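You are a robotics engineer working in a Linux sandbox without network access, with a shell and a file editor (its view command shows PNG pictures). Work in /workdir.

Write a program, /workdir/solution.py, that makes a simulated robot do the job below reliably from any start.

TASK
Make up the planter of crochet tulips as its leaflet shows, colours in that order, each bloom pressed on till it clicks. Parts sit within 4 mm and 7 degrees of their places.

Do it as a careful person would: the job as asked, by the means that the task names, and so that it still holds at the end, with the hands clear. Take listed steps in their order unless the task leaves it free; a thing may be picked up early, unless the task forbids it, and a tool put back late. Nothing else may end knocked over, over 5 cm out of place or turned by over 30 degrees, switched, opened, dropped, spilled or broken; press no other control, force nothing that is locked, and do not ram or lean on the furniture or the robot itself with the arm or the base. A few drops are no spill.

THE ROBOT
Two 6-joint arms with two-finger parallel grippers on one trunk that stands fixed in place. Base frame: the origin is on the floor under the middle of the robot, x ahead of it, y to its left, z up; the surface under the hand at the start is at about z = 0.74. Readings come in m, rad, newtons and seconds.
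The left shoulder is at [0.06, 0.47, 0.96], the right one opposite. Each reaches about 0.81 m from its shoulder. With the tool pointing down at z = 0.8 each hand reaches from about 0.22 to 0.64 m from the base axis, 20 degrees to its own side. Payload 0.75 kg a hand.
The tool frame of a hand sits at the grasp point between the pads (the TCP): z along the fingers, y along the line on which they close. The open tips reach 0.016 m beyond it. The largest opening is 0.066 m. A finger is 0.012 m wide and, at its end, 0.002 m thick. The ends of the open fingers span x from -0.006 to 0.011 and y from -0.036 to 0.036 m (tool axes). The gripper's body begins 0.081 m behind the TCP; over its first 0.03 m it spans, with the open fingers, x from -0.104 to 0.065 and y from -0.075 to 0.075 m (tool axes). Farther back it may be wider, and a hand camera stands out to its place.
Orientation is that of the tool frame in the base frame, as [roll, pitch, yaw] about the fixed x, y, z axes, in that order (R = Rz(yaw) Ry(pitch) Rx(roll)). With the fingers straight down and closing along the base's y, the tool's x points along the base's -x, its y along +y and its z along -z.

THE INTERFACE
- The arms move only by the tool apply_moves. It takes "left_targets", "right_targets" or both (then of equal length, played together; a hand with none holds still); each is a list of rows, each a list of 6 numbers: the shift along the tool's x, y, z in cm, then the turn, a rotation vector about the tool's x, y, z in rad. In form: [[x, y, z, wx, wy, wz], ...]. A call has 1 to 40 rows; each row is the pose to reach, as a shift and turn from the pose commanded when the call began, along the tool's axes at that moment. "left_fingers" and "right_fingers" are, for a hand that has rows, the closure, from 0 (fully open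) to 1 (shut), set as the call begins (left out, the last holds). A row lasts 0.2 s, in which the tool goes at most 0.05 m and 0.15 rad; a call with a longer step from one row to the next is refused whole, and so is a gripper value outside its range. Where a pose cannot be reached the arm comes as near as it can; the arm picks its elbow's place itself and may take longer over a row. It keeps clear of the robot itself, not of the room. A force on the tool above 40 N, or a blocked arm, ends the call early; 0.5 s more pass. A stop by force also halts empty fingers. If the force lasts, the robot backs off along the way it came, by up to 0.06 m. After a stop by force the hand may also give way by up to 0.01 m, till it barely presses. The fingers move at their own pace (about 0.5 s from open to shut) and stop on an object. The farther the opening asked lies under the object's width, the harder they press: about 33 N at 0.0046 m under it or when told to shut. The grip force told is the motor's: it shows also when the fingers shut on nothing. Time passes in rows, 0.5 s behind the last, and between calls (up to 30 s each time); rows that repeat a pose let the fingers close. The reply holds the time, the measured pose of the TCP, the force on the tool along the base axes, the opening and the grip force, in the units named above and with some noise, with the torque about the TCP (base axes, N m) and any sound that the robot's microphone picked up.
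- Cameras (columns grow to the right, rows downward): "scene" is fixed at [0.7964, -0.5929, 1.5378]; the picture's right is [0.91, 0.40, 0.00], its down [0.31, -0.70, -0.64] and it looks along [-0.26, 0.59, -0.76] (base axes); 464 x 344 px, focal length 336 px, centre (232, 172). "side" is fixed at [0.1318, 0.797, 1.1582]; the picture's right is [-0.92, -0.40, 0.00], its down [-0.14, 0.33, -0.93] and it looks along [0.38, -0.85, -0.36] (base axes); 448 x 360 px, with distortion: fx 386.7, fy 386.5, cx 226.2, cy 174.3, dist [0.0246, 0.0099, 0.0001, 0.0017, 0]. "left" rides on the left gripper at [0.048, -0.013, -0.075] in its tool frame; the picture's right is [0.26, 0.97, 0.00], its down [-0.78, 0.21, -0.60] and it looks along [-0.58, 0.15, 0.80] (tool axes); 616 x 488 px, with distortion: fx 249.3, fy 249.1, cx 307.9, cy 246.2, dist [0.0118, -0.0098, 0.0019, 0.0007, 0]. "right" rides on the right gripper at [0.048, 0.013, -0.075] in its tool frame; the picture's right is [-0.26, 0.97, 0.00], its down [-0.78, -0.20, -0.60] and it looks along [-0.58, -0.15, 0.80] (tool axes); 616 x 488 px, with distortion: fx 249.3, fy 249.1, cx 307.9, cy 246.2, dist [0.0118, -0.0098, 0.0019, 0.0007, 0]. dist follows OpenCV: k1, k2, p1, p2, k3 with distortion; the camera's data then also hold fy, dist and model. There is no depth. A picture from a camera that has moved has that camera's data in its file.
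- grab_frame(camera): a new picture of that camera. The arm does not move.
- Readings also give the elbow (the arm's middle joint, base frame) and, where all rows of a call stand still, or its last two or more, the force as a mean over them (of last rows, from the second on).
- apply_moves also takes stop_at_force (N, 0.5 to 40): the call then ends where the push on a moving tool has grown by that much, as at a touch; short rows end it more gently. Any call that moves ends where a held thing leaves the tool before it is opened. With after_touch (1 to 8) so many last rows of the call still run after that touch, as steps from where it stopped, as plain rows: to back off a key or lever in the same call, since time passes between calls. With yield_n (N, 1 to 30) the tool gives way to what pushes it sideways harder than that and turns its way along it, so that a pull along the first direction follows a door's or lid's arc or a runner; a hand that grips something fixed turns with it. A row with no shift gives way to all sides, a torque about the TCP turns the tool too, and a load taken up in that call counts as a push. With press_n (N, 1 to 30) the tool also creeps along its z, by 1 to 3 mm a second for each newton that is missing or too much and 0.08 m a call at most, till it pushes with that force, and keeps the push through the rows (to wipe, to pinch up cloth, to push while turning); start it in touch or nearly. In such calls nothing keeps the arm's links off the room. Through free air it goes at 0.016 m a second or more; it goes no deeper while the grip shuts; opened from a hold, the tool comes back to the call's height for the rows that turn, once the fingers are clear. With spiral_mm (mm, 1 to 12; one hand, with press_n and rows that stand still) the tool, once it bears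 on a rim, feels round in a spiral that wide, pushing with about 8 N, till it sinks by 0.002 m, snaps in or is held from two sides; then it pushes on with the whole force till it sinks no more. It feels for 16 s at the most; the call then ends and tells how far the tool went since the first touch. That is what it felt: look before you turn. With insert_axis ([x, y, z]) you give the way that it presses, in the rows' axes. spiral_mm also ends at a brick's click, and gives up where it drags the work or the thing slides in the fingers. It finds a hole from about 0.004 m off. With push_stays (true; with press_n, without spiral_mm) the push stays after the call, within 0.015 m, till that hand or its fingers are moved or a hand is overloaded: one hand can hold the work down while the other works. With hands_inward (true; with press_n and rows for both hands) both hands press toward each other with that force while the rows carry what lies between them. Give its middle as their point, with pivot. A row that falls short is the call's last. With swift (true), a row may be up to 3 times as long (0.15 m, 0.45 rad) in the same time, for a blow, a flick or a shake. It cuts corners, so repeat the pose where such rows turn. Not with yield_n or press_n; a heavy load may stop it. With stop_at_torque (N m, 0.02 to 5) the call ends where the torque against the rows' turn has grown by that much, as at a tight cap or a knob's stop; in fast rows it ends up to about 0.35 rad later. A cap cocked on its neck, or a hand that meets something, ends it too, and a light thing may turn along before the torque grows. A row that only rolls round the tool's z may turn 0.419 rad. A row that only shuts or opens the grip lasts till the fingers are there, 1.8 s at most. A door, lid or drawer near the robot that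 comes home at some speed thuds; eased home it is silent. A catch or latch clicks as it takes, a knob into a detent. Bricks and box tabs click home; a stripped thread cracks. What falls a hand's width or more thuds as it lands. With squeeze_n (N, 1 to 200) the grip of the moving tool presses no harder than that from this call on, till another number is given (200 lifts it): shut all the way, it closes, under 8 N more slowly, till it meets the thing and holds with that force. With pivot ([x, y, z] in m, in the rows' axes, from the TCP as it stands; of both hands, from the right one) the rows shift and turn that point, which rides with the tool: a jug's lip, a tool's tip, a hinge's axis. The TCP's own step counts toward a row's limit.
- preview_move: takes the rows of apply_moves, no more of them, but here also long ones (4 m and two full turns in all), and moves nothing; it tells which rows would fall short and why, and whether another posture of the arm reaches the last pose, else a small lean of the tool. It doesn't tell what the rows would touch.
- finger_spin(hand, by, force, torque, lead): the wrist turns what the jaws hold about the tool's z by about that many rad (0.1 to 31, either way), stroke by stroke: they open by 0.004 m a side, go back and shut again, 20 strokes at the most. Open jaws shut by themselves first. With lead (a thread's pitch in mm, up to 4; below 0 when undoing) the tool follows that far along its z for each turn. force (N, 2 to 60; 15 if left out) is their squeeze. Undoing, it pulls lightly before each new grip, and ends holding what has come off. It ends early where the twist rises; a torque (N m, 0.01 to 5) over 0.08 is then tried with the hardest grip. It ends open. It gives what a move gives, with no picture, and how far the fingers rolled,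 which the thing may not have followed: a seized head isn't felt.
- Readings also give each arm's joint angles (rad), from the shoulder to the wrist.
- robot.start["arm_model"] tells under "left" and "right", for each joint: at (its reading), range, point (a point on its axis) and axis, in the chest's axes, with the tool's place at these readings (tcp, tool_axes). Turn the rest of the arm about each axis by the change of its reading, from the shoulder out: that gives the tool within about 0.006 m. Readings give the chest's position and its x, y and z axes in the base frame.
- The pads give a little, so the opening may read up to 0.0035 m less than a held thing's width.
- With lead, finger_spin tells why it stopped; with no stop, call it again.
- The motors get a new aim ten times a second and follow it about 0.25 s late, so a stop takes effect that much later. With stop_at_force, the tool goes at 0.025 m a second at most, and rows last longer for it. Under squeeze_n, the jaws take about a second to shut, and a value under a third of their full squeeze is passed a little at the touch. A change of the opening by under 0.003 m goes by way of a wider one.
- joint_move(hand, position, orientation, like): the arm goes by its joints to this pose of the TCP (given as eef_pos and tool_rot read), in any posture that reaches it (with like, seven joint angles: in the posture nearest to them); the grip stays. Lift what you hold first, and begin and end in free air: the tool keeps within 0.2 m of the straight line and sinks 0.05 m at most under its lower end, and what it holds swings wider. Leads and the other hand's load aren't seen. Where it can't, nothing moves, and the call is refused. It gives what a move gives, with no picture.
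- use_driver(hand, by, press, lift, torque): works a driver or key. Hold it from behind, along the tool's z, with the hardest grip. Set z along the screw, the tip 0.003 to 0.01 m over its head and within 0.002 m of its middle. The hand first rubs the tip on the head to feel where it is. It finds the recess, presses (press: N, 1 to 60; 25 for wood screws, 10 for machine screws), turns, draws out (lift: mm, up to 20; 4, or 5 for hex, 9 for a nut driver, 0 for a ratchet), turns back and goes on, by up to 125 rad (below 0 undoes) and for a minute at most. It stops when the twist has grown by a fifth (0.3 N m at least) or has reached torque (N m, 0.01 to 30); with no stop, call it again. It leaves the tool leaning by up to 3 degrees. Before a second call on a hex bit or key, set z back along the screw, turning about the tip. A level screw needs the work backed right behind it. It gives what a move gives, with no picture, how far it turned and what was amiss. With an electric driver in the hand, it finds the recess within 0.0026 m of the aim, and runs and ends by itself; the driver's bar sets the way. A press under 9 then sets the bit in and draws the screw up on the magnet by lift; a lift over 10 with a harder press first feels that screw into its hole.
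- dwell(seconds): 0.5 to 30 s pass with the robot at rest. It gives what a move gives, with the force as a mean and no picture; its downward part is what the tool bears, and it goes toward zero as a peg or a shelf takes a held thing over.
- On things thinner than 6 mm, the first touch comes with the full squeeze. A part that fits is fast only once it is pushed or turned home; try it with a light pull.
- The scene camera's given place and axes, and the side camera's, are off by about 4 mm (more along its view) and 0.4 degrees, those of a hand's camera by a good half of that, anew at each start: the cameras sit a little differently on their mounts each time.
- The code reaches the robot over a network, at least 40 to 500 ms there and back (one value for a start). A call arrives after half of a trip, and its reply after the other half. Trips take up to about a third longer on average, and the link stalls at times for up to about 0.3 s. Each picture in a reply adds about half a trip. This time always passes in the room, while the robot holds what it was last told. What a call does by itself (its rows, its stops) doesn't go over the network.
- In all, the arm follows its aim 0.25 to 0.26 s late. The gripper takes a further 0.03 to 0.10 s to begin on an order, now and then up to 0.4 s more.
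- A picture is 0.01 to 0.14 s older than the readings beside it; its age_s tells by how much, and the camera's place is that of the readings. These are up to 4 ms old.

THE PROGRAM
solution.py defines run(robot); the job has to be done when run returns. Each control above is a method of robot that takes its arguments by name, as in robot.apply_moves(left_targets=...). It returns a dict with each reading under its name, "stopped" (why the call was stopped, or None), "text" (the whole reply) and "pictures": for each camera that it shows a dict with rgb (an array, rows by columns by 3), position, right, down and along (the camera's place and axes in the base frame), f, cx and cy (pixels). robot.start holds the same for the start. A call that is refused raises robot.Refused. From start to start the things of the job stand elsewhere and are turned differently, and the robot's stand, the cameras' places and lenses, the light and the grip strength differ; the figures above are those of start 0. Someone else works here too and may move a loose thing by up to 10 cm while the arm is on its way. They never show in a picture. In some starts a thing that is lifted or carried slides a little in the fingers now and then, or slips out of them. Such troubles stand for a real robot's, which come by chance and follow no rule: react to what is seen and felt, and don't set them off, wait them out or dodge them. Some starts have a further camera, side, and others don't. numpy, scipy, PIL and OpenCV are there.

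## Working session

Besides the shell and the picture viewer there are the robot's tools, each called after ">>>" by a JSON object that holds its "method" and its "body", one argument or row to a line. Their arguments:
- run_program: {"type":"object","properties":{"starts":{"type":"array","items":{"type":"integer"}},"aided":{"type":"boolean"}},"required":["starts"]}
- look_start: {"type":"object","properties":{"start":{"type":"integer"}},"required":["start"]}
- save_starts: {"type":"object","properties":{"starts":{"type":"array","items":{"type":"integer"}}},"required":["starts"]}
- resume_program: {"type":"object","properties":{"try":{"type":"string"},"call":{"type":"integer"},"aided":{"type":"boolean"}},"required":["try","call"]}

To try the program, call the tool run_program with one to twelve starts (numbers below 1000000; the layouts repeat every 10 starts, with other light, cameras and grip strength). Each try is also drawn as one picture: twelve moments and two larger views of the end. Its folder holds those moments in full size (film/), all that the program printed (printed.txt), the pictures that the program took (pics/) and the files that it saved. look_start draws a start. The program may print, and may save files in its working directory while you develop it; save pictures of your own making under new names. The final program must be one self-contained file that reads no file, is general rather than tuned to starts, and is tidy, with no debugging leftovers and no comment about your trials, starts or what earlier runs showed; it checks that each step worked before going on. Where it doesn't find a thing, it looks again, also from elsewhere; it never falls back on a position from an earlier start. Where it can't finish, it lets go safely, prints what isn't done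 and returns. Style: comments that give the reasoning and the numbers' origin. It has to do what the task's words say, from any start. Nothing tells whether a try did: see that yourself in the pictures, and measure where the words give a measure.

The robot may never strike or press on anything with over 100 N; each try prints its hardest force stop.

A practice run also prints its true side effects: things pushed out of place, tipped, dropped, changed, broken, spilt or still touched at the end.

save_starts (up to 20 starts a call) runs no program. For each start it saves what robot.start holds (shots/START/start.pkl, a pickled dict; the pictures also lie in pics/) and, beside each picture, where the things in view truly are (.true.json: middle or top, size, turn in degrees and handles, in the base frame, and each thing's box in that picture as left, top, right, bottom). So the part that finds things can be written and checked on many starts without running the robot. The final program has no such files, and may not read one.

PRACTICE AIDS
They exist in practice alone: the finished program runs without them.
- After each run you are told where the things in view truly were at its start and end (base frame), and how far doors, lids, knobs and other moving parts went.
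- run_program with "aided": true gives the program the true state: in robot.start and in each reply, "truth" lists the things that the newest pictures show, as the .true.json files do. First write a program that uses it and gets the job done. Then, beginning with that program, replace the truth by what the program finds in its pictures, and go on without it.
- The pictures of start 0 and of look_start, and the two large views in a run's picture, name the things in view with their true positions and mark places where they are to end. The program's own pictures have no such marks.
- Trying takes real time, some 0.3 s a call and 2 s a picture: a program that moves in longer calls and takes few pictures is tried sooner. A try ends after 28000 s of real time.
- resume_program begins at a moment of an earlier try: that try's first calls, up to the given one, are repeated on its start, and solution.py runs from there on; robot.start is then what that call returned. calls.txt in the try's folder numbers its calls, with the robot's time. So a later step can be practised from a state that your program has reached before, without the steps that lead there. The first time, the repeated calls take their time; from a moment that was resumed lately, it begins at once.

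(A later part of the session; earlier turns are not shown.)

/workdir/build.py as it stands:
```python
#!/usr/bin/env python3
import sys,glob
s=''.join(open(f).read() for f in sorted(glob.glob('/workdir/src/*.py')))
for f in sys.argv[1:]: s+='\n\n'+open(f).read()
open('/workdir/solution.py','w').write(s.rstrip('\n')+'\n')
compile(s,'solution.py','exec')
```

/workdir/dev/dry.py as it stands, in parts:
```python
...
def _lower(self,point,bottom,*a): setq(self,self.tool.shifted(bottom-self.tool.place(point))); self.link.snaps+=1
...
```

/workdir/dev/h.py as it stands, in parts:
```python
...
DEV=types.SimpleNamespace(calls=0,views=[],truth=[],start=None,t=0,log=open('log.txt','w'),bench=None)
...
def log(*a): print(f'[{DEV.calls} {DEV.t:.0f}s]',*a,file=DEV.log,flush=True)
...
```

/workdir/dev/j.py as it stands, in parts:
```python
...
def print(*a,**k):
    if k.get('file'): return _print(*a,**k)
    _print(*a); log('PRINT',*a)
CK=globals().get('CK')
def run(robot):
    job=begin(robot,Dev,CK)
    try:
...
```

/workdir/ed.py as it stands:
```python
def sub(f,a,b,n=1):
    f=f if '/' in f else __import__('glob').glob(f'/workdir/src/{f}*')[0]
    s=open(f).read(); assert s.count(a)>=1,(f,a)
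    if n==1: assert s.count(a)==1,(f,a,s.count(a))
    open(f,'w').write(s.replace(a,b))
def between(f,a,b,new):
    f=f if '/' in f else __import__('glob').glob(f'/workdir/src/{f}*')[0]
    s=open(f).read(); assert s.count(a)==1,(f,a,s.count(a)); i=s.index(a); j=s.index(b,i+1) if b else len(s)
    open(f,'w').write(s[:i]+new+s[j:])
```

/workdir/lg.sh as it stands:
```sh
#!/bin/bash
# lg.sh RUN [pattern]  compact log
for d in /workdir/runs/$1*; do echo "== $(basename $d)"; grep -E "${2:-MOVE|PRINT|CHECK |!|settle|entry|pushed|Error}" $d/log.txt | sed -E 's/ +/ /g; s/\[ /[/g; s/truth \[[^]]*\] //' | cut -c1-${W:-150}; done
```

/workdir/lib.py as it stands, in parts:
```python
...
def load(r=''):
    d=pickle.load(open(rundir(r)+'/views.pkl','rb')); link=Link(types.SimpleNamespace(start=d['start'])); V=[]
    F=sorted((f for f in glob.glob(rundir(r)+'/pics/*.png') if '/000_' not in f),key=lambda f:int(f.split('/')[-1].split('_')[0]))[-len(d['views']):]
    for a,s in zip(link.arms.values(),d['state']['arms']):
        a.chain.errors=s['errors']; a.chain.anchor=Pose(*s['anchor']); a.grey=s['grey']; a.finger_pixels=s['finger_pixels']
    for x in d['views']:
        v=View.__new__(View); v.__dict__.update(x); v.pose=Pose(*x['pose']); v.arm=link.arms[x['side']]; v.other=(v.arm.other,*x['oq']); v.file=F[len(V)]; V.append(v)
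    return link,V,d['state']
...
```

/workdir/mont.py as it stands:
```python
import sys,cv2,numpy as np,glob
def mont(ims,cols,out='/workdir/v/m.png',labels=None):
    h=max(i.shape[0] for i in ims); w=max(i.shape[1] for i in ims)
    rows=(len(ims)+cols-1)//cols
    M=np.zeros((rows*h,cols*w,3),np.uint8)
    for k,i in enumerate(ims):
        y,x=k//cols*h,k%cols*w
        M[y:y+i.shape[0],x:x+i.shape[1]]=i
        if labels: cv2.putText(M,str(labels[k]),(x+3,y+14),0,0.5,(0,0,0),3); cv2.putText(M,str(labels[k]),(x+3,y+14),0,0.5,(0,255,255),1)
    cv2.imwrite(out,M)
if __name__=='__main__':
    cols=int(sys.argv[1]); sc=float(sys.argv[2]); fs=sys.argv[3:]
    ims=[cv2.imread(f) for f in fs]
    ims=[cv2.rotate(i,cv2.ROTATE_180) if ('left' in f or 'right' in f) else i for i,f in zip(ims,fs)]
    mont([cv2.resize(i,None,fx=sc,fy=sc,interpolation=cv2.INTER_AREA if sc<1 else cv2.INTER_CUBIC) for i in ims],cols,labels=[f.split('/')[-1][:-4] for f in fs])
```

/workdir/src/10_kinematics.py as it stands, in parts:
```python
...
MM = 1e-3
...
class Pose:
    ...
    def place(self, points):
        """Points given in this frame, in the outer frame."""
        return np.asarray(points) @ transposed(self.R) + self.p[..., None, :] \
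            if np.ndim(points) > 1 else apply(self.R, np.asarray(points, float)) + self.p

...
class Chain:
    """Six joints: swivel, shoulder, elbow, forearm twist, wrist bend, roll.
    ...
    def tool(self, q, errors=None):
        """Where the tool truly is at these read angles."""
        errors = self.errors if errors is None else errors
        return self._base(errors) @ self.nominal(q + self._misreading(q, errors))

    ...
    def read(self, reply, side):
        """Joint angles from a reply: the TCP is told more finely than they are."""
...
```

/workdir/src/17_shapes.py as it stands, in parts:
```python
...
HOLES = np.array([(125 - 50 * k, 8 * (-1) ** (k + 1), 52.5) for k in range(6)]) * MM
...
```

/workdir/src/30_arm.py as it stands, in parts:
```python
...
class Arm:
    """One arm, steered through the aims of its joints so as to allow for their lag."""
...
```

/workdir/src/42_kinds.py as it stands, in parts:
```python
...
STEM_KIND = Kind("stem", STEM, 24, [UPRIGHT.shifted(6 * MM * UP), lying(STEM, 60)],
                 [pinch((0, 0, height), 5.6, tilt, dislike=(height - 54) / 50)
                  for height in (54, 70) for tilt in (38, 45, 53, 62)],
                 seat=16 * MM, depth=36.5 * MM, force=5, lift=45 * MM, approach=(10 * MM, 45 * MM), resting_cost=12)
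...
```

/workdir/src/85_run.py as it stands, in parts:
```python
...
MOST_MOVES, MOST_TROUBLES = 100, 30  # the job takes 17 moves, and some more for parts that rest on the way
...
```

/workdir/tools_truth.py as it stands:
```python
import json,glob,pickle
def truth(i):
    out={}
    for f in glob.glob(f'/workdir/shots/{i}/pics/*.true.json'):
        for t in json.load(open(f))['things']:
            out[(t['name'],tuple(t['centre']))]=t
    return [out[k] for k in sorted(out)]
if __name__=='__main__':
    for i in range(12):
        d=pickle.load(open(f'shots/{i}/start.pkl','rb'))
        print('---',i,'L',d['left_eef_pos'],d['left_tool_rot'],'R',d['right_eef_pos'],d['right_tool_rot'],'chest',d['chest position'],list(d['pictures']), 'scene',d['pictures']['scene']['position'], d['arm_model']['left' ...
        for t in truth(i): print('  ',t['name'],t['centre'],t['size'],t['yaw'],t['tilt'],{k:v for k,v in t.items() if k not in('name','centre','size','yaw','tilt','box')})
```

```bash
cd /workdir
python - <<'E'
from ed import *
sub('dev/j.py',"CK=globals().get('CK')\ndef run(robot):\n","""_lower=Arm.lower
def _l(self,point,bottom,force,step,done=lambda:False):
    T=[]
    def d():
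        F=DEV.last.get(self.side+'_contact_force'); T.append('%.1f/%s'%((self.tool.place(point)-bottom)[2]/MM,F and '%.0f'%F[2])); return done()
    try: _lower(self,point,bottom,force,step,d)
    finally:
        if force>2: log('  lower',*T)
Arm.lower=_l
def find_ck(robot):
    t=robot.start['time_s']
    if t<1: return None
    best=None
    for f in sorted(glob.glob('/workdir/runs/*/log.txt')):
        for l in open(f):
            if 'CHECKPOINT' in l and abs(float(l.split()[1][:-2])-t)<0.6:
                c=os.path.basename(os.path.dirname(f))+'/ck%s.pkl'%l.split()[3]
                s=pickle.load(open('/workdir/runs/'+c,'rb'))['state']
                e=sum(np.abs(Chain(robot.start,side).read(robot.start,side)-a['aim']).max() for side,a in zip(('left','right'),s['arms']))
                if best is None or e<best[0]: best=e,c
    log('RESUME',best); return best[1]
def run(robot):
    CK=find_ck(robot)
""")
E
cat dev/few.py; sed -n 1,60p src/10_kinematics.py | head -5; grep -n "def read" -A6 src/10_kinematics.py; grep -n "def __init__" -A22 src/10_kinematics.py | sed -n 10,60p
```

```text
MOST_TROUBLES=6
import contextlib
import itertools
from dataclasses import dataclass, field
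from functools import cached_property, lru_cache

272:    def read(self, reply, side):
273-        """Joint angles from a reply: the TCP is told more finely than they are."""
274-        coarse = self.sign * np.array(reply[side + "_joint angles"])[JOINTS]
275-        told, model = tool_reading(reply, side), self.nominal(coarse)
276-        miss = np.r_[told.p - model.p, rotvec_of(told.R @ model.R.T)]
277-        weight = 1 / np.array([0.1 * MM] * 3 + [0.6e-3] * 3)
278-        rows = np.vstack([self.jacobian(coarse) * weight[:, None], np.eye(6) / 0.7e-3])
169-        self.upper, self.fore = length(point[2] - point[1]), length(point[4] - point[2])
170-        self.hand = length(tcp - point[4])
171-        # The upper arm is cranked: it leans by this much at a reading of zero.
172-        upper = about(2, -self.sign[0] * at[0]) @ (point[2] - point[1])
173-        self.crank = np.arctan2(upper[0], upper[2]) - at[1]
174-        self.errors = np.zeros(len(ERROR_SIZES))
175-        self.anchor = Pose(np.zeros(3), np.eye(3))  # puts the table level at TABLE_Z
176-        picture = start["pictures"][side]
177-        axes = np.array([picture["right"], picture["down"], picture["along"]]).T
178-        camera = Pose(np.array(picture["position"]), Rotation.from_matrix(axes).as_matrix())
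179-        self.nominal_mount = tool_reading(start, side).inverse() @ camera
180-
181-    def links(self, q):
182-        """Elbow, wrist, tool pose and joint axes of the faultless arm."""
```

```bash
cd /workdir; cat > dev/x1.py <<'E'
MOST_TROUBLES=1; MOST_MOVES=2
STEM_KIND.force=22
E
./build.py dev/h.py dev/j.py dev/x1.py; (top -b -d 20 -n 30 -w 120 | grep -E "^top|python|mujoco|sim" > /tmp/top.log &)
```

```text
(no output)
```

>>> {"method": "resume_program", "body": {
  "try": "039_start6",
  "call": 164,
  "aided": true
}}

```text
start 6: the program crashed; ended at 341 s after 0 calls; force stops 0; side effects: none; picture: runs/040_start6/film.png
truly, at the start (base frame, m): clay planter middle [0.615, -0.139, 0.763], turned -83.0 degrees; soil pad middle [0.486, -0.126, 0.766], turned -97.0 degrees; tulip stem middle [0.489, 0.164, 0.814], turned -87.0 degrees; leaf pair middle [0.47, 0.248, 0.776], turned 45.0 degrees; tulip stem middle [0.528, 0.164, 0.814], turned -87.0 degrees; leaf pair middle [0.354, 0.034, 0.776], turned 88.0 degrees; tulip stem middle [0.574, 0.165, 0.814], turned -87.0 degrees; leaf pair middle [0.337, 0.167, 0.776], turned -29.0 degrees; tulip stem middle [0.612, 0.168, 0.814], turned -87.0 degrees; leaf pair middle [0.511, 0.362, 0.776], turned 134.0 degrees; tulip stem middle [0.655, 0.168, 0.814], turned -87.0 degrees; leaf pair middle [0.728, 0.273, 0.776], turned 161.0 degrees; crochet toadstool middle [0.582, 0.278, 0.769], turned -56.0 degrees; tulip bloom middle [0.344, -0.325, 0.76], turned -48.0 degrees; tulip bloom middle [0.278, -0.172, 0.76], turned -99.0 degrees; tulip bloom middle [0.306, -0.059, 0.76], turned 17.0 degrees
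truly, at the end (base frame, m): clay planter middle [0.464, -0.048, 0.763], turned -113.0 degrees; soil pad middle [0.464, -0.049, 0.774], turned -113.0 degrees; tulip stem middle [0.489, 0.164, 0.814], turned -87.0 degrees; leaf pair middle [0.47, 0.248, 0.776], turned 45.0 degrees; tulip stem middle [0.528, 0.164, 0.814], turned -87.0 degrees; leaf pair middle [0.354, 0.034, 0.776], turned 88.0 degrees; tulip stem middle [0.574, 0.165, 0.814], turned -87.0 degrees; leaf pair middle [0.337, 0.167, 0.776], turned -29.0 degrees; tulip stem middle [0.612, 0.168, 0.814], turned -87.0 degrees; leaf pair middle [0.511, 0.362, 0.776], turned 134.0 degrees; tulip stem middle [0.655, 0.168, 0.814], turned -87.0 degrees; leaf pair middle [0.728, 0.273, 0.776], turned 161.0 degrees; crochet toadstool middle [0.582, 0.278, 0.769], turned -56.0 degrees; tulip bloom middle [0.344, -0.325, 0.76], turned -48.0 degrees; tulip bloom middle [0.278, -0.172, 0.76], turned -99.0 degrees; tulip bloom middle [0.306, -0.059, 0.76], turned 17.0 degrees
Traceback (most recent call last):
  File "solution.py", line 2551, in run
    CK=find_ck(robot)
  File "solution.py", line 2547, in find_ck
    e=sum(np.abs(Chain(robot.start,side).read(robot.start,side)-a['aim']).max() for side,a in zip(('left','right'),s['arms']))
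  File "solution.py", line 2547, in <genexpr>
    e=sum(np.abs(Chain(robot.start,side).read(robot.start,side)-a['aim']).max() for side,a in zip(('left','right'),s['arms']))
                 ~~~~~^^^^^^^^^^^^^^^^^^
  File "solution.py", line 176, in __init__
    picture = start["pictures"][side]
              ~~~~~~~~~~~~~~~~~^^^^^^
KeyError: 'left'
```

```bash
cd /workdir; cat /tmp/top.log | head -30; python - <<'E'
from ed import *
sub('dev/j.py',"""                s=pickle.load(open('/workdir/runs/'+c,'rb'))['state']
                e=sum(np.abs(Chain(robot.start,side).read(robot.start,side)-a['aim'])""","""                d=pickle.load(open('/workdir/runs/'+c,'rb')); s=d['state']
                e=sum(np.abs(Chain(d['start'],side).read(robot.start,side)-a['aim'])""")
E
./build.py dev/h.py dev/j.py dev/x1.py
```

```text
top - 00:32:10 up  5:42,  0 users,  load average: 0.00, 0.03, 0.17
  440 root      20   0   22180  16476   5556 S   5.0   0.4   1:29.74 python3.13
top - 00:32:30 up  5:42,  0 users,  load average: 0.00, 0.03, 0.17
  440 root      20   0   22180  16476   5556 R   0.4   0.4   1:29.83 python3.13
top - 00:32:50 up  5:42,  0 users,  load average: 0.00, 0.03, 0.16
  440 root      20   0   22180  16476   5556 S   0.5   0.4   1:29.94 python3.13
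top - 00:33:10 up  5:43,  0 users,  load average: 0.00, 0.02, 0.16
  440 root      20   0   22180  16476   5556 S   0.5   0.4   1:30.04 python3.13
top - 00:33:30 up  5:43,  0 users,  load average: 0.00, 0.02, 0.16
  440 root      20   0   22180  16476   5556 S   0.5   0.4   1:30.15 python3.13
top - 00:33:50 up  5:43,  0 users,  load average: 0.00, 0.02, 0.15
 6684 agent     20   0  389080  97784  52028 S   3.4   2.4   0:00.68 python3.13
  440 root      20   0   22180  16476   5556 S   0.4   0.4   1:30.24 python3.13
 6681 agent     20   0   18280  14328   8612 S   0.2   0.4   0:00.05 python3.13
top - 00:34:10 up  5:44,  0 users,  load average: 0.00, 0.02, 0.15
  440 root      20   0   22180  16476   5556 S   0.5   0.4   1:30.34 python3.13
 6684 agent     20   0  389080  97784  52028 S   0.0   2.4   0:00.69 python3.13
 6681 agent     20   0   18280  14328   8612 S   0.0   0.4   0:00.05 python3.13
top - 00:34:30 up  5:44,  0 users,  load average: 0.00, 0.02, 0.14
  440 root      20   0   22180  16476   5556 S   0.5   0.4   1:30.45 python3.13
 6684 agent     20   0  389080  97784  52028 S   0.1   2.4   0:00.71 python3.13
 6681 agent     20   0   18280  14328   8612 S   0.0   0.4   0:00.05 python3.13
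top - 00:34:50 up  5:44,  0 users,  load average: 0.00, 0.01, 0.14
  440 root      20   0   22180  16476   5556 S   0.5   0.4   1:30.55 python3.13
 6681 agent     20   0   18280  14328   8612 S   0.0   0.4   0:00.05 python3.13
 6684 agent     20   0  389080  97784  52028 S   0.0   2.4   0:00.71 python3.13
top - 00:35:10 up  5:45,  0 users,  load average: 0.00, 0.01, 0.14
  440 root      20   0   22180  16476   5556 S   0.5   0.4   1:30.66 python3.13
 6684 agent     20   0  389080  97784  52028 S   0.1   2.4   0:00.73 python3.13
 6681 agent     20   0   18280  14328   8612 S   0.0   0.4   0:00.05 python3.13
```

>>> {"method": "resume_program", "body": {
  "try": "039_start6",
  "call": 164,
  "aided": true
}}

```text
start 6: the program ran to its end; ended at 498 s after 84 calls; force stops 0; side effects: tulip stem1 is still touched; picture: runs/041_start6/film.png
truly, at the start (base frame, m): clay planter middle [0.615, -0.139, 0.763], turned -83.0 degrees; soil pad middle [0.486, -0.126, 0.766], turned -97.0 degrees; tulip stem middle [0.489, 0.164, 0.814], turned -87.0 degrees; leaf pair middle [0.47, 0.248, 0.776], turned 45.0 degrees; tulip stem middle [0.528, 0.164, 0.814], turned -87.0 degrees; leaf pair middle [0.354, 0.034, 0.776], turned 88.0 degrees; tulip stem middle [0.574, 0.165, 0.814], turned -87.0 degrees; leaf pair middle [0.337, 0.167, 0.776], turned -29.0 degrees; tulip stem middle [0.612, 0.168, 0.814], turned -87.0 degrees; leaf pair middle [0.511, 0.362, 0.776], turned 134.0 degrees; tulip stem middle [0.655, 0.168, 0.814], turned -87.0 degrees; leaf pair middle [0.728, 0.273, 0.776], turned 161.0 degrees; crochet toadstool middle [0.582, 0.278, 0.769], turned -56.0 degrees; tulip bloom middle [0.344, -0.325, 0.76], turned -48.0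 degrees; tulip bloom middle [0.278, -0.172, 0.76], turned -99.0 degrees; tulip bloom middle [0.306, -0.059, 0.76], turned 17.0 degrees
truly, at the end (base frame, m): clay planter middle [0.464, -0.048, 0.763], turned -113.0 degrees; soil pad middle [0.464, -0.049, 0.774], turned -113.0 degrees; tulip stem middle [0.296, 0.474, 1.048], turned -108.0 degrees; leaf pair middle [0.47, 0.248, 0.776], turned 45.0 degrees; tulip stem middle [0.528, 0.164, 0.814], turned -87.0 degrees; leaf pair middle [0.354, 0.034, 0.776], turned 88.0 degrees; tulip stem middle [0.574, 0.165, 0.814], turned -87.0 degrees; leaf pair middle [0.337, 0.167, 0.776], turned -29.0 degrees; tulip stem middle [0.612, 0.168, 0.814], turned -87.0 degrees; leaf pair middle [0.511, 0.362, 0.776], turned 134.0 degrees; tulip stem middle [0.656, 0.17, 0.814], turned -87.0 degrees; leaf pair middle [0.728, 0.273, 0.776], turned 161.0 degrees; crochet toadstool middle [0.582, 0.278, 0.769], turned -56.0 degrees; tulip bloom middle [0.344, -0.325, 0.76], turned -48.0 degrees; tulip bloom middle [0.278, -0.172, 0.76], turned -99.0 degrees; tulip bloom middle [0.306, -0.059, 0.76], turned 17.0 degrees
Trouble: the stem did not go home.
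Trouble: the stem did not go home.
Giving up: too much went wrong
```

```bash
cd /workdir; W=400 ./lg.sh 041 'MOVE|PRINT|CHECK |!|settle|entry|pushed|Error|lower|fit'; tail -20 /tmp/top.log
```

```text
== 041_start6
[165 342s] MOVE stem left 0.4 from [48.9 16.3] slot 5 [44.2 -11.8] h-23 t62 at [0. 0. 70.]
[169 355s] fit [0] STEM a0.93 s170 d[2.7 2. -0. ] r[-0.6 2.2 3.2] q3.3
[176 366s] fit [1] STEM a0.65 s87 d[-1.1 0. -0. ] r[-0.8 -1.2 0.1] q2.7
[180 376s] fit [2, 3] STEM a0.73 s172 d[-2.2 1. 1.2] r[-0.4 -3.1 -0. ] q0.5 EYELETS a0.60 s107 d[-1.3 1.2 -0.1] r[0.4 0.5 0.2] q1.0
[188 393s] entry [0.2 0.2 34.5]
[207 415s] lower 34.5/3 30.9/3 28.0/3 22.0/3 17.0/3 13.0/6 12.7/8 12.8/10 12.7/9 12.7/10 12.6/10 12.6/13 12.4/14 12.4/16 12.3/17 12.2/22 12.2/22 12.1/23 11.9/24
[209 415s] fit [4, 5] STEM a0.92 s135 d[0. -0.2 -0.5] r[-0.3 -0.4 -0. ] q0.8
[209 415s] pushed [0.7 -0.4 12.2] F None
[210 418s] PRINT Trouble: the stem did not go home.
[212 430s] MOVE stem left 0.1 from [44.1 -11.8] slot 5 [44.1 -11.8] h-82 t57 at [8.7 -0.6 68.5]
[216 443s] fit [6, 7] STEM a0.84 s187 d[-0.3 1.6 0.8] r[1.1 0.3 -0. ] q0.5 EYELETS a0.85 s177 d[1.9 0.3 0.6] r[0.1 0. -0.2] q0.9
[224 460s] entry [0. 0.1 34.7]
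[243 483s] lower 34.7/2 32.2/3 26.5/3 20.7/4 15.7/4 12.3/6 12.3/8 12.3/8 12.2/8 12.2/10 12.2/11 12.0/12 12.1/12 12.0/14 11.9/16 11.9/17 11.7/18 11.5/21 11.5/24
[245 483s] fit [8, 9] STEM a0.93 s140 d[0.3 -1.1 0.2] r[-1.1 -0.3 -0. ] q0.8
[245 483s] pushed [-0.1 -0.8 12.5] F None
[246 486s] PRINT Trouble: the stem did not go home.
[246 486s] PRINT Giving up: too much went wrong
top - 00:40:30 up  5:50,  0 users,  load average: 0.08, 0.02, 0.09
 6722 agent     20   0  537520 146860  61004 S   2.8   3.6   0:02.40 python3.13
  440 root      20   0   22180  16476   5556 S   0.4   0.4   1:32.14 python3.13
 6719 agent     20   0   18568  14808   8772 S   0.1   0.4   0:00.10 python3.13
top - 00:40:50 up  5:50,  0 users,  load average: 0.06, 0.01, 0.09
  440 root      20   0   22180  16476   5556 S   0.4   0.4   1:32.22 python3.13
 6722 agent     20   0  537520 146860  61004 S   0.2   3.6   0:02.44 python3.13
 6719 agent     20   0   18568  14812   8772 S   0.1   0.4   0:00.13 python3.13
top - 00:41:10 up  5:51,  0 users,  load average: 0.04, 0.01, 0.08
  440 root      20   0   22180  16476   5556 S   0.4   0.4   1:32.31 python3.13
 6719 agent     20   0   18568  14820   8772 S   0.2   0.4   0:00.17 python3.13
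 6722 agent     20   0  537520 146868  61004 S   0.1   3.6   0:02.47 python3.13
top - 00:41:30 up  5:51,  0 users,  load average: 0.03, 0.01, 0.08
  440 root      20   0   22180  16476   5556 S   0.5   0.4   1:32.41 python3.13
 6722 agent     20   0  537520 146872  61004 S   0.2   3.6   0:02.51 python3.13
 6719 agent     20   0   18568  14820   8772 S   0.1   0.4   0:00.20 python3.13
top - 00:41:50 up  5:51,  0 users,  load average: 0.02, 0.01, 0.08
 6722 agent     20   0  537520 146896  61004 S   0.9   3.6   0:02.69 python3.13
  440 root      20   0   22180  16476   5556 S   0.5   0.4   1:32.51 python3.13
 6719 agent     20   0   18576  14820   8772 S   0.1   0.4   0:00.23 python3.13
```

```bash
cd /workdir; W=200 ./lg.sh 039_start1 'MOVE|pushed|PRINT' | head -30; ls runs | head -80; ls v | head -50; cat shots/0/pics/*scene*.true.json | head -60
```

```text
== 039_start1
[66 119s] PRINT The leaflet shows, from the left: red, yellow, purple, white, pink
[66 119s] MOVE pad left 3.2 from [48.7 10. ] rest [28.2 10.7] h-99 t45 at [0. 0. 51.]
[85 180s] MOVE drag left [56. 8. 74.]
[102 212s] MOVE pad left 3.8 from [28.5 10.6] slot 0 [56.5 8.3] h-94 t36 at [-60. 0. 51.]
[141 274s] pushed [0.3 -0.3 -0.3] F None
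[146 285s] MOVE stem left 0.4 from [51. 31.1] slot 5 [56.7 0.9] h-18 t62 at [0. 0. 70.]
[162 324s] PRINT Trouble: the place for the stem is not where it was.
[195 390s] MOVE stem left 0.0 from [56.7 1.1] slot 5 [56.5 1.3] h-5 t63 at [3.2 -0.8 69.5]
[203 410s] PRINT Trouble: the place for the stem is not where it was.
[292 581s] MOVE stem left 0.1 from [56.3 1.1] slot 5 [56.5 1.2] h-4 t63 at [3.2 -0.8 69.5]
[300 602s] PRINT Trouble: the place for the stem is not where it was.
[364 723s] MOVE stem left 0.1 from [56.3 1.2] slot 5 [56.8 1.4] h-4 t63 at [3.2 -0.8 69.5]
[372 744s] PRINT Trouble: the place for the stem is not where it was.
[436 865s] MOVE stem left 0.1 from [56.7 1.4] slot 5 [56.7 1.2] h-4 t63 at [3.2 -0.8 69.5]
[444 886s] PRINT Trouble: the place for the stem is not where it was.
[477 950s] MOVE stem left 0.0 from [56.6 1.3] slot 5 [56.5 1.3] h-5 t63 at [3.2 -0.8 69.5]
[485 972s] PRINT Trouble: the place for the stem is not where it was.
[518 1037s] MOVE stem left 0.0 from [56.4 1.5] slot 5 [56.6 1.4] h-4 t63 at [3.2 -0.8 69.5]
[526 1059s] PRINT Trouble: the place for the stem is not where it was.
[526 1059s] PRINT Giving up: too much went wrong
002_start4
003_start0
004_start0
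005_start0
006_start0
006_start13
007_start0
008_start0
008_start12
008_start8
009_start0
010_start0
011_start0
012_start0
013_start0
014_start0
015_start0
016_start0
017_start0
018_start0
019_start0
020_start0
021_start0
022_start0
023_start0
024_start0
025_start0
026_start0
027_start0
028_start0
029_start0
030_start0
031_start0
032_start0
033_start1
033_start10
033_start12
033_start17
033_start2
033_start3
033_start4
033_start5
033_start6
033_start7
033_start8
033_start9
034_start1
035_start1
036_start1
037_start1
038_start1
038_start5
039_start0
039_start1
039_start3
039_start6
040_start6
041_start6
a.png
a_left.png
a_right.png
lay.png
m.png
m2.png
s0_left.png
s0_right.png
s0_scene.png
s0_side.png
scan00.png
scan01.png
scan02.png
{"time_s": 0.0, "things": [{"name": "clay planter", "centre": [0.561, -0.029, 0.763], "size": [0.309, 0.077, 0.046], "yaw": -94.0, "tilt": 0, "foot_top_z": [0.74, 0.786], "box": [199, 143, 271, 234]}, {"name": "soil pad", "centre": [0.449, -0.032, 0.766], "size": [0.29, 0.058, 0.052], "yaw": -95.0, "tilt": 0, "foot_top_z": [0.74, 0.792], "box": [166, 135, 234, 217]}, {"name": "tulip stem", "centre": [0.484, 0.173, 0.814], "size": [0.007, 0.007, 0.135], "yaw": -87.0, "tilt": 2, "foot_top_z": [0.746, 0.881], "box": [240, 105, 243, 134]}, {"name": "leaf pair", "centre": [0.385, 0.372, 0.776], "size": [0.024, 0.07, 0.072], "yaw": 102.0, "tilt": 0, "foot_top_z": [0.74, 0.812], "box": [228, 80, 246, 100]}, {"name": "tulip stem", "centre": [0.524, 0.174, 0.814], "size": [0.007, 0.007, 0.135], "yaw": -87.0, "tilt": 2, "foot_top_z": [0.746, 0.881], "box": [251, 109, 254, 137]}, {"name": "leaf pair", "centre": [0.629, 0.311, 0.776], "size": [0.024, 0.07, 0.072], "yaw": 122.0, "tilt": 0, "foot_top_z": [0.74, 0.812], "box": [287, 108, 307, 128]}, {"name":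 "tulip stem", "centre": [0.57, 0.175, 0.814], "size": [0.007, 0.007, 0.135], "yaw": -87.0, "tilt": 2, "foot_top_z": [0.746, 0.881], "box": [264, 113, 269, 140]}, {"name": "leaf pair", "centre": [0.752, 0.285, 0.776], "size": [0.024, 0.07, 0.072], "yaw": -144.0, "tilt": 0, "foot_top_z": [0.74, 0.812], "box": [323, 117, 337, 142]}, {"name": "tulip stem", "centre": [0.608, 0.178, 0.814], "size": [0.007, 0.007, 0.135], "yaw": -87.0, "tilt": 2, "foot_top_z": [0.746, 0.881], "box": [276, 115, 281, 143]}, {"name": "leaf pair", "centre": [0.435, 0.265, 0.776], "size": [0.024, 0.07, 0.072], "yaw": -83.0, "tilt": 0, "foot_top_z": [0.74, 0.812], "box": [228, 100, 248, 121]}, {"name": "tulip stem", "centre": [0.651, 0.177, 0.814], "size": [0.007, 0.007, 0.135], "yaw": -87.0, "tilt": 2, "foot_top_z": [0.746, 0.881], "box": [289, 120, 295, 147]}, {"name": "leaf pair", "centre": [0.543, 0.359, 0.776], "size": [0.024, 0.07, 0.072], "yaw": -13.0, "tilt": 0, "foot_top_z": [0.74, 0.812], "box": [271, 90, 283, 113]}, {"name": "crochet toadstool", "centre": [0.364, 0.159, 0.769], "size": [0.034, 0.034, 0.059], "yaw": 75.0, "tilt": 0, "foot_top_z": [0.74, 0.799], "box": [201, 117, 211, 132]}, {"name": "tulip bloom", "centre": [0.646, -0.225, 0.76], "size": [0.034, 0.034, 0.04], "yaw": 17.0, "tilt": 0, "foot_top_z": [0.74, 0.78], "box": [231, 244, 245, 261]}, {"name": "tulip bloom", "centre": [0.481, -0.249, 0.76], "size": [0.034, 0.034, 0.04], "yaw": 111.0, "tilt": 0, "foot_top_z": [0.74, 0.78], "box": [169, 228, 183, 245]}, {"name": "tulip bloom", "centre": [0.545, -0.308, 0.76], "size": [0.034, 0.034, 0.04], "yaw": 111.0, "tilt": 0, "foot_top_z": [0.74, 0.78], "box": [179, 256, 194, 274]}]}
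```

View /workdir/start0/pics/000_scene.png

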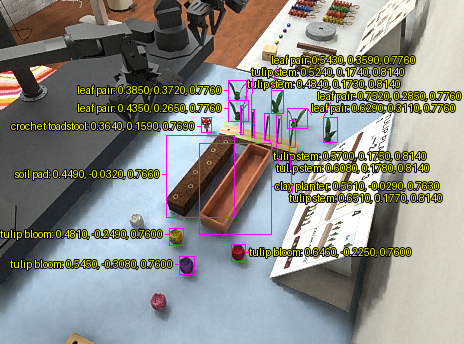

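```bash
cd /workdir; ls runs/003_start0/pics runs/004_start0/pics runs/005_start0/pics | head -60; python - <<'E'
import cv2,glob,numpy as np
fs=sorted(glob.glob('runs/039_start0/pics/*.png'))
print(len(fs),fs[:3])
ims=[cv2.rotate(cv2.imread(fs[k]),cv2.ROTATE_180) for k in (5,20)]
cv2.imwrite('v/m.png',np.hstack([cv2.resize(i[0:300,100:560],None,fx=2,fy=2,interpolation=cv2.INTER_CUBIC) for i in ims]))
E
```

```text
runs/003_start0/pics:
000_left.json
000_left.png
000_right.json
000_right.png
000_scene.json
000_scene.png
000_side.json
000_side.png
003_right.json
003_right.png

runs/004_start0/pics:
000_left.json
000_left.png
000_right.json
000_right.png
000_scene.json
000_scene.png
000_side.json
000_side.png
004_right.json
004_right.png
006_right.json
006_right.png
009_right.json
009_right.png
011_right.json
011_right.png
017_left.json
017_left.png
019_left.json
019_left.png
022_left.json
022_left.png

runs/005_start0/pics:
000_left.json
000_left.png
000_right.json
000_right.png
000_scene.json
000_scene.png
000_side.json
000_side.png
004_right.json
004_right.png
006_right.json
006_right.png
008_right.json
008_right.png
014_right.json
014_right.png
016_right.json
016_right.png
018_right.json
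018_right.png
022_right.json
022_right.png
025_right.json
117 ['runs/039_start0/pics/000_left.png', 'runs/039_start0/pics/000_right.png', 'runs/039_start0/pics/000_scene.png']
```

View /workdir/v/m.png

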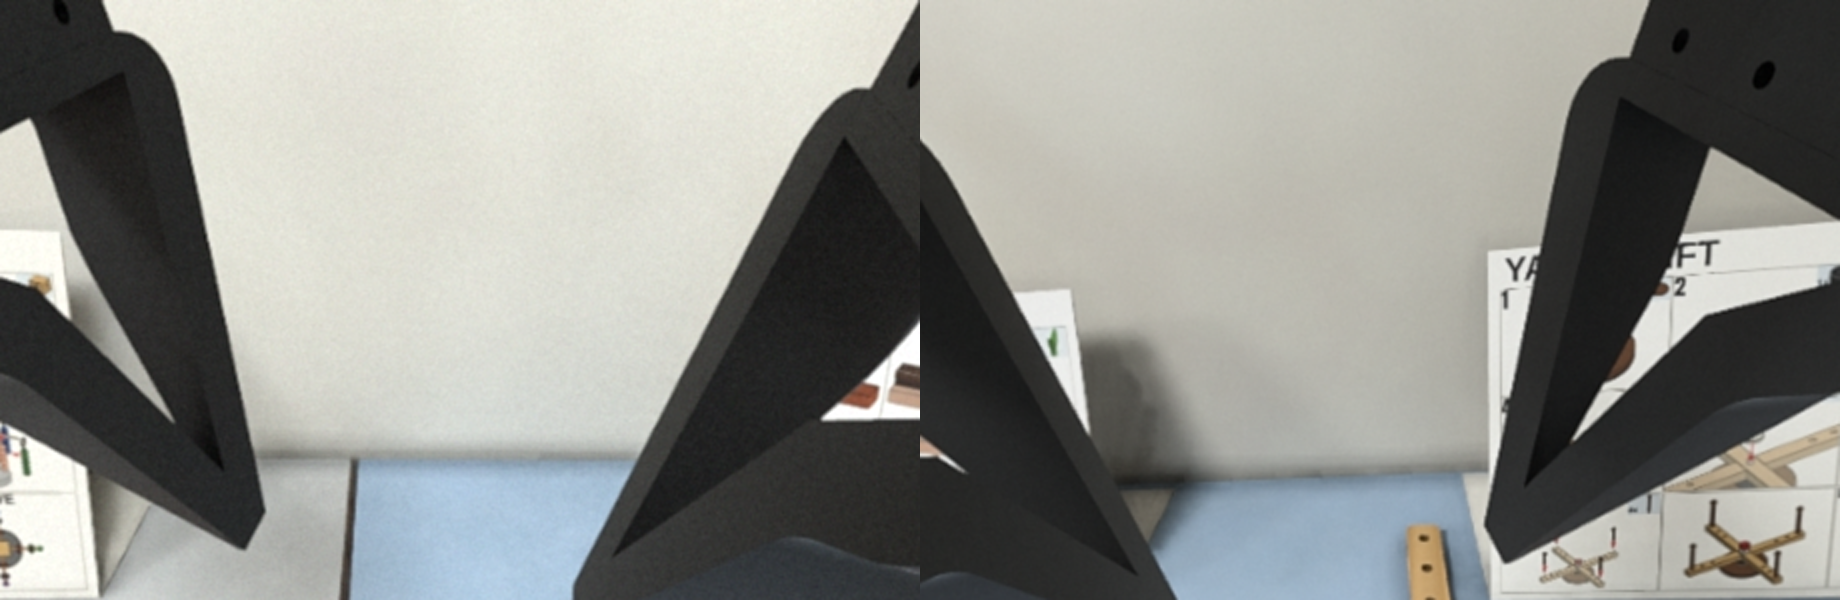

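```bash
cd /workdir; python - <<'E'
import cv2,glob,numpy as np
fs=['runs/003_start0/pics/003_right.png']+sorted(glob.glob('runs/004_start0/pics/0[0-9][1-9]_*.png'))
print(fs)
ims=[cv2.resize(cv2.rotate(cv2.imread(f),cv2.ROTATE_180),None,fx=.6,fy=.6) for f in fs[:8]]
cv2.imwrite('v/m.png',np.vstack([np.hstack(ims[:4]),np.hstack(ims[4:8])]))
E
```

```text
['runs/003_start0/pics/003_right.png', 'runs/004_start0/pics/004_right.png', 'runs/004_start0/pics/006_right.png', 'runs/004_start0/pics/009_right.png', 'runs/004_start0/pics/011_right.png', 'runs/004_start0/pics/017_left.png', 'runs/004_start0/pics/019_left.png', 'runs/004_start0/pics/022_left.png']
```

View /workdir/v/m.png

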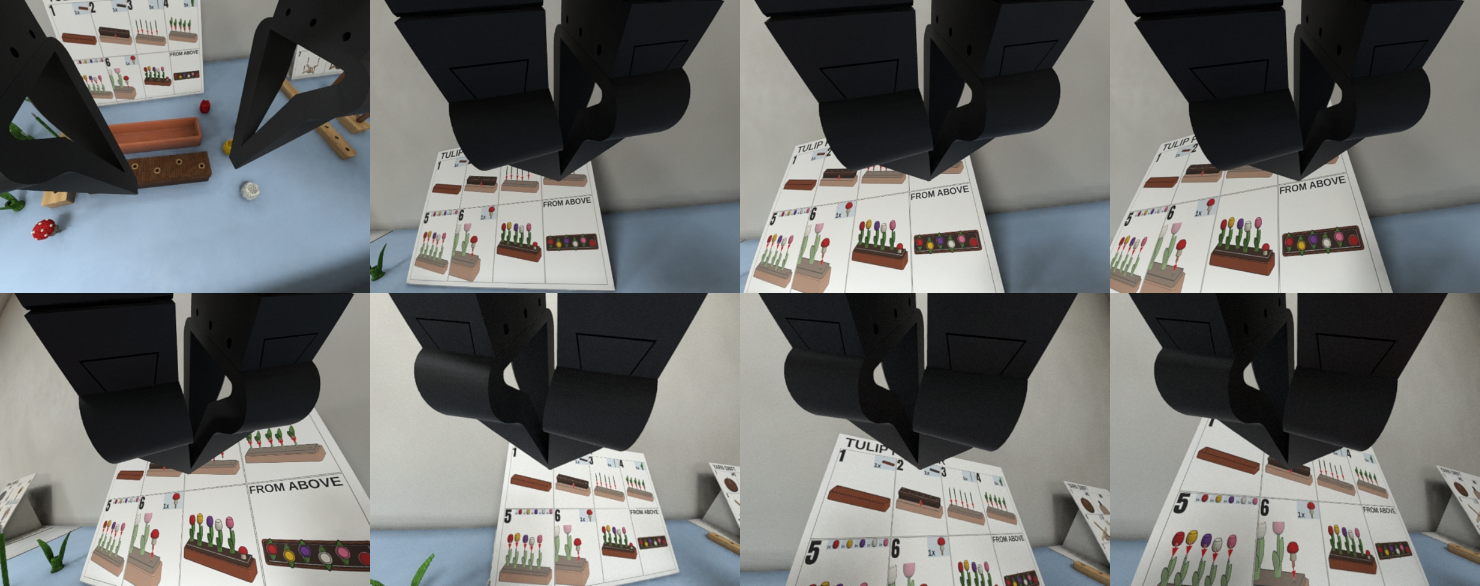

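```bash
cd /workdir; python - <<'E'
import cv2,glob,numpy as np
a=cv2.rotate(cv2.imread('runs/004_start0/pics/011_right.png'),cv2.ROTATE_180)
b=cv2.rotate(cv2.imread('runs/004_start0/pics/022_left.png'),cv2.ROTATE_180)
c=cv2.rotate(cv2.imread('runs/004_start0/pics/019_left.png'),cv2.ROTATE_180)
r=lambda i,s:cv2.resize(i,s,interpolation=cv2.INTER_CUBIC)
cv2.imwrite('v/m.png',np.vstack([np.hstack([r(a[345:488,290:440],(750,715)),r(b[345:488,100:250],(750,715))]),r(c[290:410,230:520],(1500,620))]))
E
```

```text
(no output)
```

View /workdir/v/m.png

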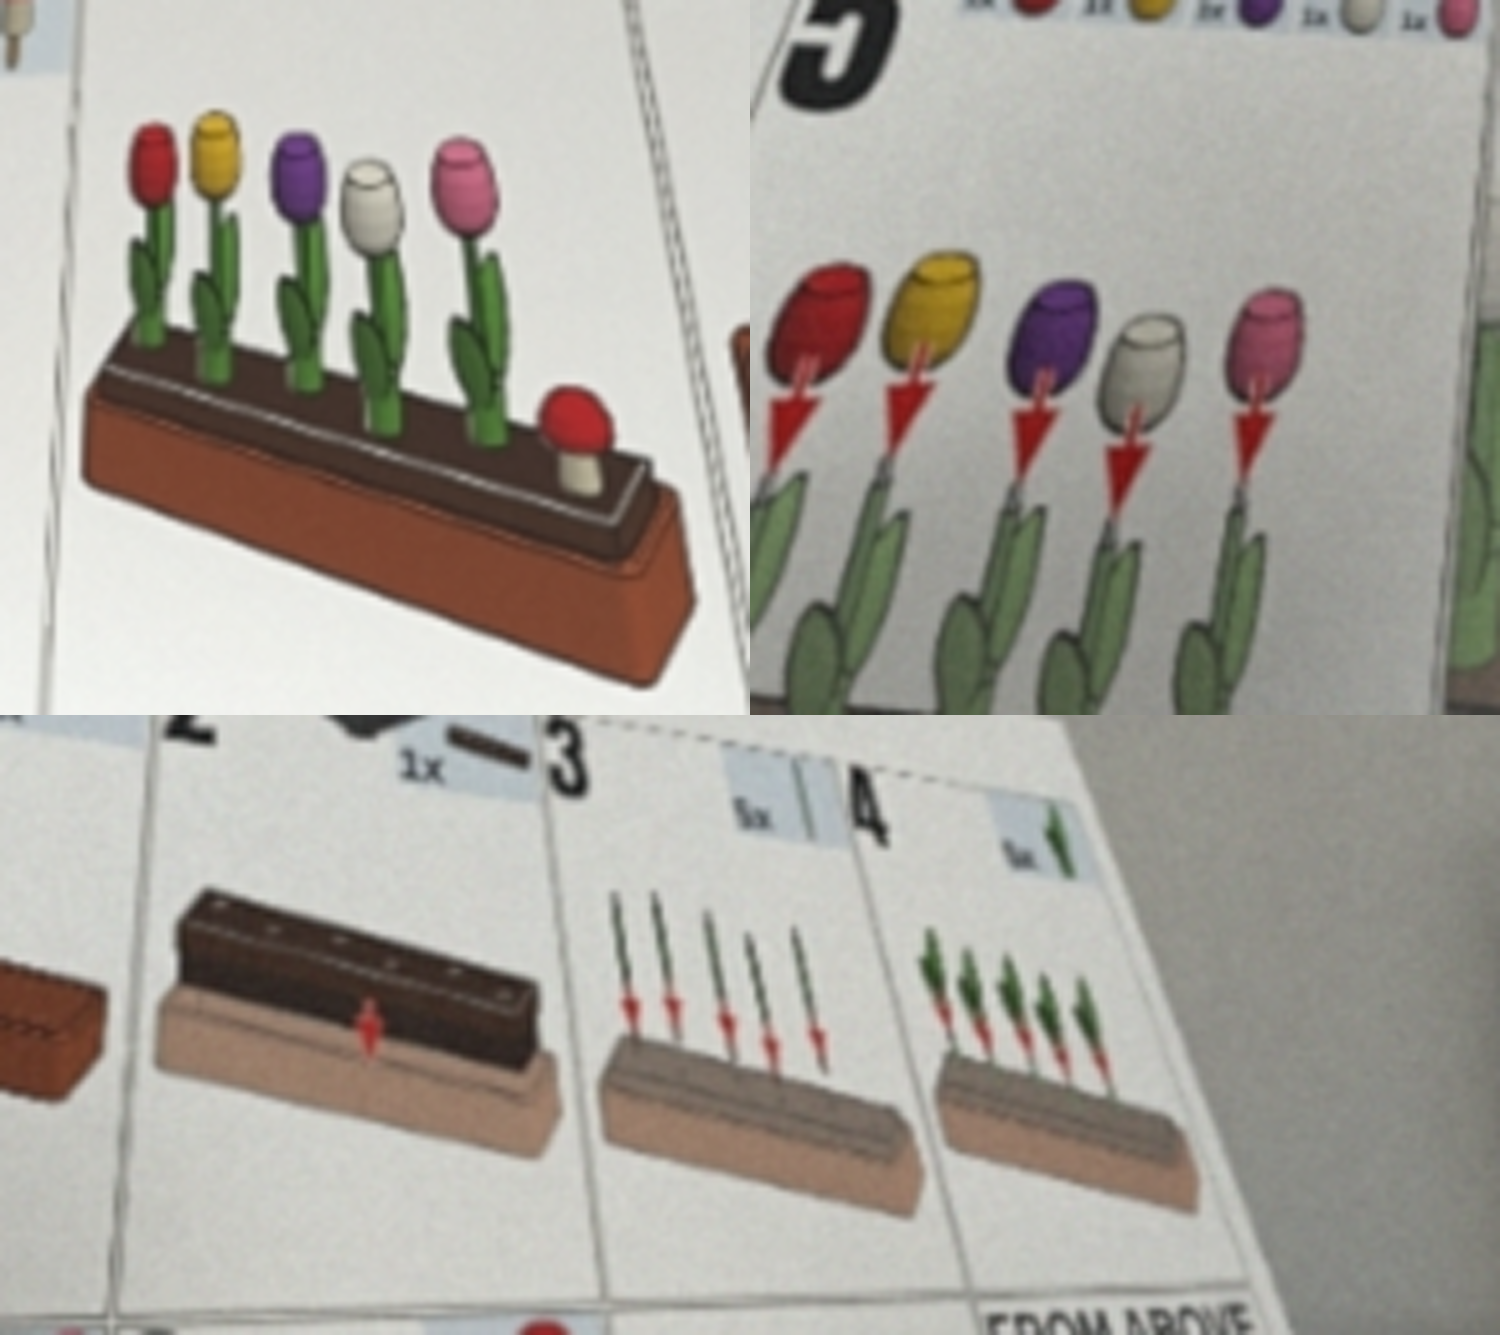

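```bash
cd /workdir
grep -n "hover\|\.depth\|\.seat\|offset" src/*.py | grep -v "^src/40\|^src/17\|^src/10\|^src/20"; cat sv.py; cat lib.py
```

```text
src/42_kinds.py:62:    def hover(self):
src/42_kinds.py:63:        return self.depth + self.gap
src/42_kinds.py:147:    """A place in the finished planter: on the part in the slot below, shifted by offset."""
src/42_kinds.py:150:    offset: tuple = (0, 0)
src/42_kinds.py:155:        return pose @ standing(*self.offset, z=self.kind.seat)
src/70_handling.py:110:        mouth = slot.pose.place(kind.tips + UP * kind.depth)
src/70_handling.py:141:        self.go(arm, arm.chain.solve(tool(kind.hover)))
src/70_handling.py:143:            self.sight(arm, slot, [tool(kind.hover), tool(0), backed_off(tool(0), WITHDRAWAL)])
src/70_handling.py:144:            if misfit(kind, arm.tool @ arm.grip, slot.pose.shifted(UP * kind.hover)) < 2:
src/70_handling.py:146:            arm.straight(tool(kind.hover), stride=0.004)
src/70_handling.py:148:            arm.come_down_to(tool(kind.depth + 3 * MM), arm.grip.place(kind.tips), kind.aim)
src/70_handling.py:153:                rise = (slot.pose.p - (arm.tool @ arm.grip).p)[2] + kind.hover
src/70_handling.py:167:            arm.lower(arm.grip.p, slot.pose.p, kind.force, max(kind.depth / 8, 3 * MM), clicked)
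src/80_job.py:51:            return self.pad.pose @ standing(0, 0, z=-PAD_KIND.seat)
src/80_job.py:119:            goal = Stop(space, kind, slot.planned(sites), holds, kind.hover).strain + dislike
src/80_job.py:209:        goals = [Stop(space, kind, seat[None], holds, kind.hover) for space in now]
#!/usr/bin/env python3
# sv.py RUN cols px idx...   (idx: N = whole picture, Nf = crop on last fit, Nl = labels, N.k f = k-th fit)
exec(open('/workdir/lib.py').read())
link,V,st=load(sys.argv[1].strip('-')); cols,px=int(sys.argv[2]),int(sys.argv[3]); ims=[]; labs=[]; toks=[]
for a in sys.argv[4:]:
    suf=a.lstrip('0123456789:.-'); core=a[:len(a)-len(suf)]
    toks+=[(str(i),suf) for i in range(len(V))[slice(*[int(x) if x else None for x in core.split(':')])]] if ':' in core else [(core,suf)]
for core,suf in toks:
    i,k=(core.split('.')+['-1'])[:2]; v=V[int(i)]
    if suf and v.fits and 'w' not in suf:
        G=guesses(v.fits[int(k)],'b' in suf); half=None
        if 'z' in suf: im=crop(v,G,px,c=G[0].pose.p,half=.035,lab='l' in suf)
        else: im=crop(v,G,px,lab='l' in suf)
    else:
        im=labim(v.labels)[::-1,::-1] if 'l' in suf else (255*(bgr(v)/255.)**.75).astype(np.uint8)
        im=cv2.resize(np.ascontiguousarray(im),(px,px*488//616),interpolation=cv2.INTER_AREA)
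    ims.append(im); labs.append(f'{int(i)%len(V)}{v.arm.side[0]} c{v.call}')
mont(ims,cols,labels=labs)
import sys,glob,pickle,time,types,os; sys.path.insert(0,'/workdir')
for _f in sorted(glob.glob('/workdir/src/*.py')): exec(compile(open(_f).read(),_f,'exec'))
from mont import mont
from tools_truth import truth
np.set_printoptions(precision=2,suppress=True,linewidth=170)
def toview(d,link):
    v=View.__new__(View); v.__dict__.update({k:x for k,x in d.items() if k not in('hands','cache','tool')}); v.pose=Pose(*d['pose']); v.arm=link.arms[d['side']]; o=v.arm.other
    v.other=(o,o.chain.solve(Pose(np.array([0.30,np.sign(o.chain.shoulder[1])*0.5,1.05]),leaning(0,0.1))),.066)
    if 'hands' in d:
        p,R,op=d['hands'][o.side]; v.other=(o,o.chain.solve(Pose(p,R)),op); v.tools={s:Pose(*h[:2]) for s,h in d['hands'].items()}
    return v
def bgr(v,rot=True): return np.ascontiguousarray(v.rgb[::-1,::-1,::-1] if rot else v.rgb[...,::-1])
def survey(n):
    d=pickle.load(open(f'/workdir/data/cal{n}.pkl','rb'))
    link=Link(types.SimpleNamespace(start=d['start']))
    for s,a in link.arms.items(): a.chain.errors=d['errors'][s]
    V=[toview(x,link) for x in d['views']]
    for a in link.arms.values(): a.learn_camera([v for v in V if v.arm is a])
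    return link,V,d['points']
PAL={'other':(128,128,0),'white':(255,255,255),'dark':(60,60,60),'table':(120,160,220),'purple':(140,0,220),'pink':(255,130,200),'soil':(110,60,10),'clay':(255,110,40),'wood':(240,210,140),'red':(255,0,0),'yellow':(255,240,0),'green':(0,190,0),'hidden':(0,0,0)}
def labim(L): return np.array([PAL[k][::-1] for k in COLOUR],np.uint8)[L]
def crop(v,gs,px=300,c=None,half=None,gamma=.7,lab=False,found=True):
    """zoom on guesses with model outline (cyan) and found edges (magenta)"""
    if c is None: c=gs[0].pose.place(gs[0].shape.corners).mean(0)
    if half is None: half=length(gs[0].pose.place(gs[0].shape.corners)-c).max()*1.2
    uv=v.project(c); h=half/v.pixel_size(c); k=px/(2*h)
    M=np.array([[-k,0,px/2+k*uv[0]],[0,-k,px/2+k*uv[1]]])
    im=cv2.warpAffine(labim(v.labels) if lab else (255*(v.rgb[...,::-1]/255.)**gamma).astype(np.uint8),M,(px,px),flags=cv2.INTER_NEAREST if lab else cv2.INTER_CUBIC)
    def dots(P,col):
        for x,y in v.project(P)@M[:,:2].T+M[:,2]:
            if 0<=x<px and 0<=y<px: cv2.circle(im,(int(x*4),int(y*4)),4,col,-1,cv2.LINE_AA,2)
    for g in gs:
        P=g.shape.outline(g.pose.local(v.pose.p))[0]
        if len(P): dots(g.pose.place(P),(255,255,0))
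        if found:
            e=trace(g,v,2*MM,True); ok=np.isfinite(e.offset)
            if ok.any(): dots(e.points[ok]+e.outward[ok]*e.offset[ok,None],(255,0,255))
    return im
ALLK={k.name:k for k in [PLANTER_KIND,PAD_KIND,RACK_KIND,STEM_KIND,LEAVES_KIND,TOADSTOOL_KIND,*BLOOM_KINDS.values()]}
def world(n):
    d=pickle.load(open(f'/workdir/data/cal{n}.pkl','rb')); w=pickle.load(open(f'/workdir/data/world{n}.pkl','rb'))
    link=Link(types.SimpleNamespace(start=d['start']))
    for s,a in link.arms.items(): a.chain.errors=d['errors'][s]; a.chain.anchor=Pose(*w['anchor']); a.q=a.parked
    C=Clutter(); C.seen_through=w['seen']
    return link,[Part(ALLK[k],Pose(p,R)) for k,p,R in w['parts']],C
SHAPES=dict(PLANTER=PLANTER,PAD=PAD,EYELETS=EYELETS,RACK=RACK,STEM=STEM,LEAVES=LEAVES,TOADSTOOL=TOADSTOOL,**BLOOMS)
def rundir(r):
    return sorted(glob.glob(f'/workdir/runs/{r}*' if r else '/workdir/runs/*'))[-1]
View.rgb=cached_property(lambda v:cv2.imread(v.file)[...,::-1].copy()); View.rgb.__set_name__(View,'rgb')
def load(r=''):
    d=pickle.load(open(rundir(r)+'/views.pkl','rb')); link=Link(types.SimpleNamespace(start=d['start'])); V=[]
    F=sorted((f for f in glob.glob(rundir(r)+'/pics/*.png') if '/000_' not in f),key=lambda f:int(f.split('/')[-1].split('_')[0]))[-len(d['views']):]
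    for a,s in zip(link.arms.values(),d['state']['arms']):
        a.chain.errors=s['errors']; a.chain.anchor=Pose(*s['anchor']); a.grey=s['grey']; a.finger_pixels=s['finger_pixels']
    for x in d['views']:
        v=View.__new__(View); v.__dict__.update(x); v.pose=Pose(*x['pose']); v.arm=link.arms[x['side']]; v.other=(v.arm.other,*x['oq']); v.file=F[len(V)]; V.append(v)
    return link,V,d['state']
def guesses(rec,before=False):
    G=[]
    for n,p,b,sp,f,sc in rec:
        S=[Part(ALLK[k],Pose(*q)) for k,q,_ in sc]; G.append(Guess(SHAPES[n],Pose(*(b if before else p)),sp,Pose(*f),S,[s for s,x in zip(S,sc) if x[2]]))
    return G
```

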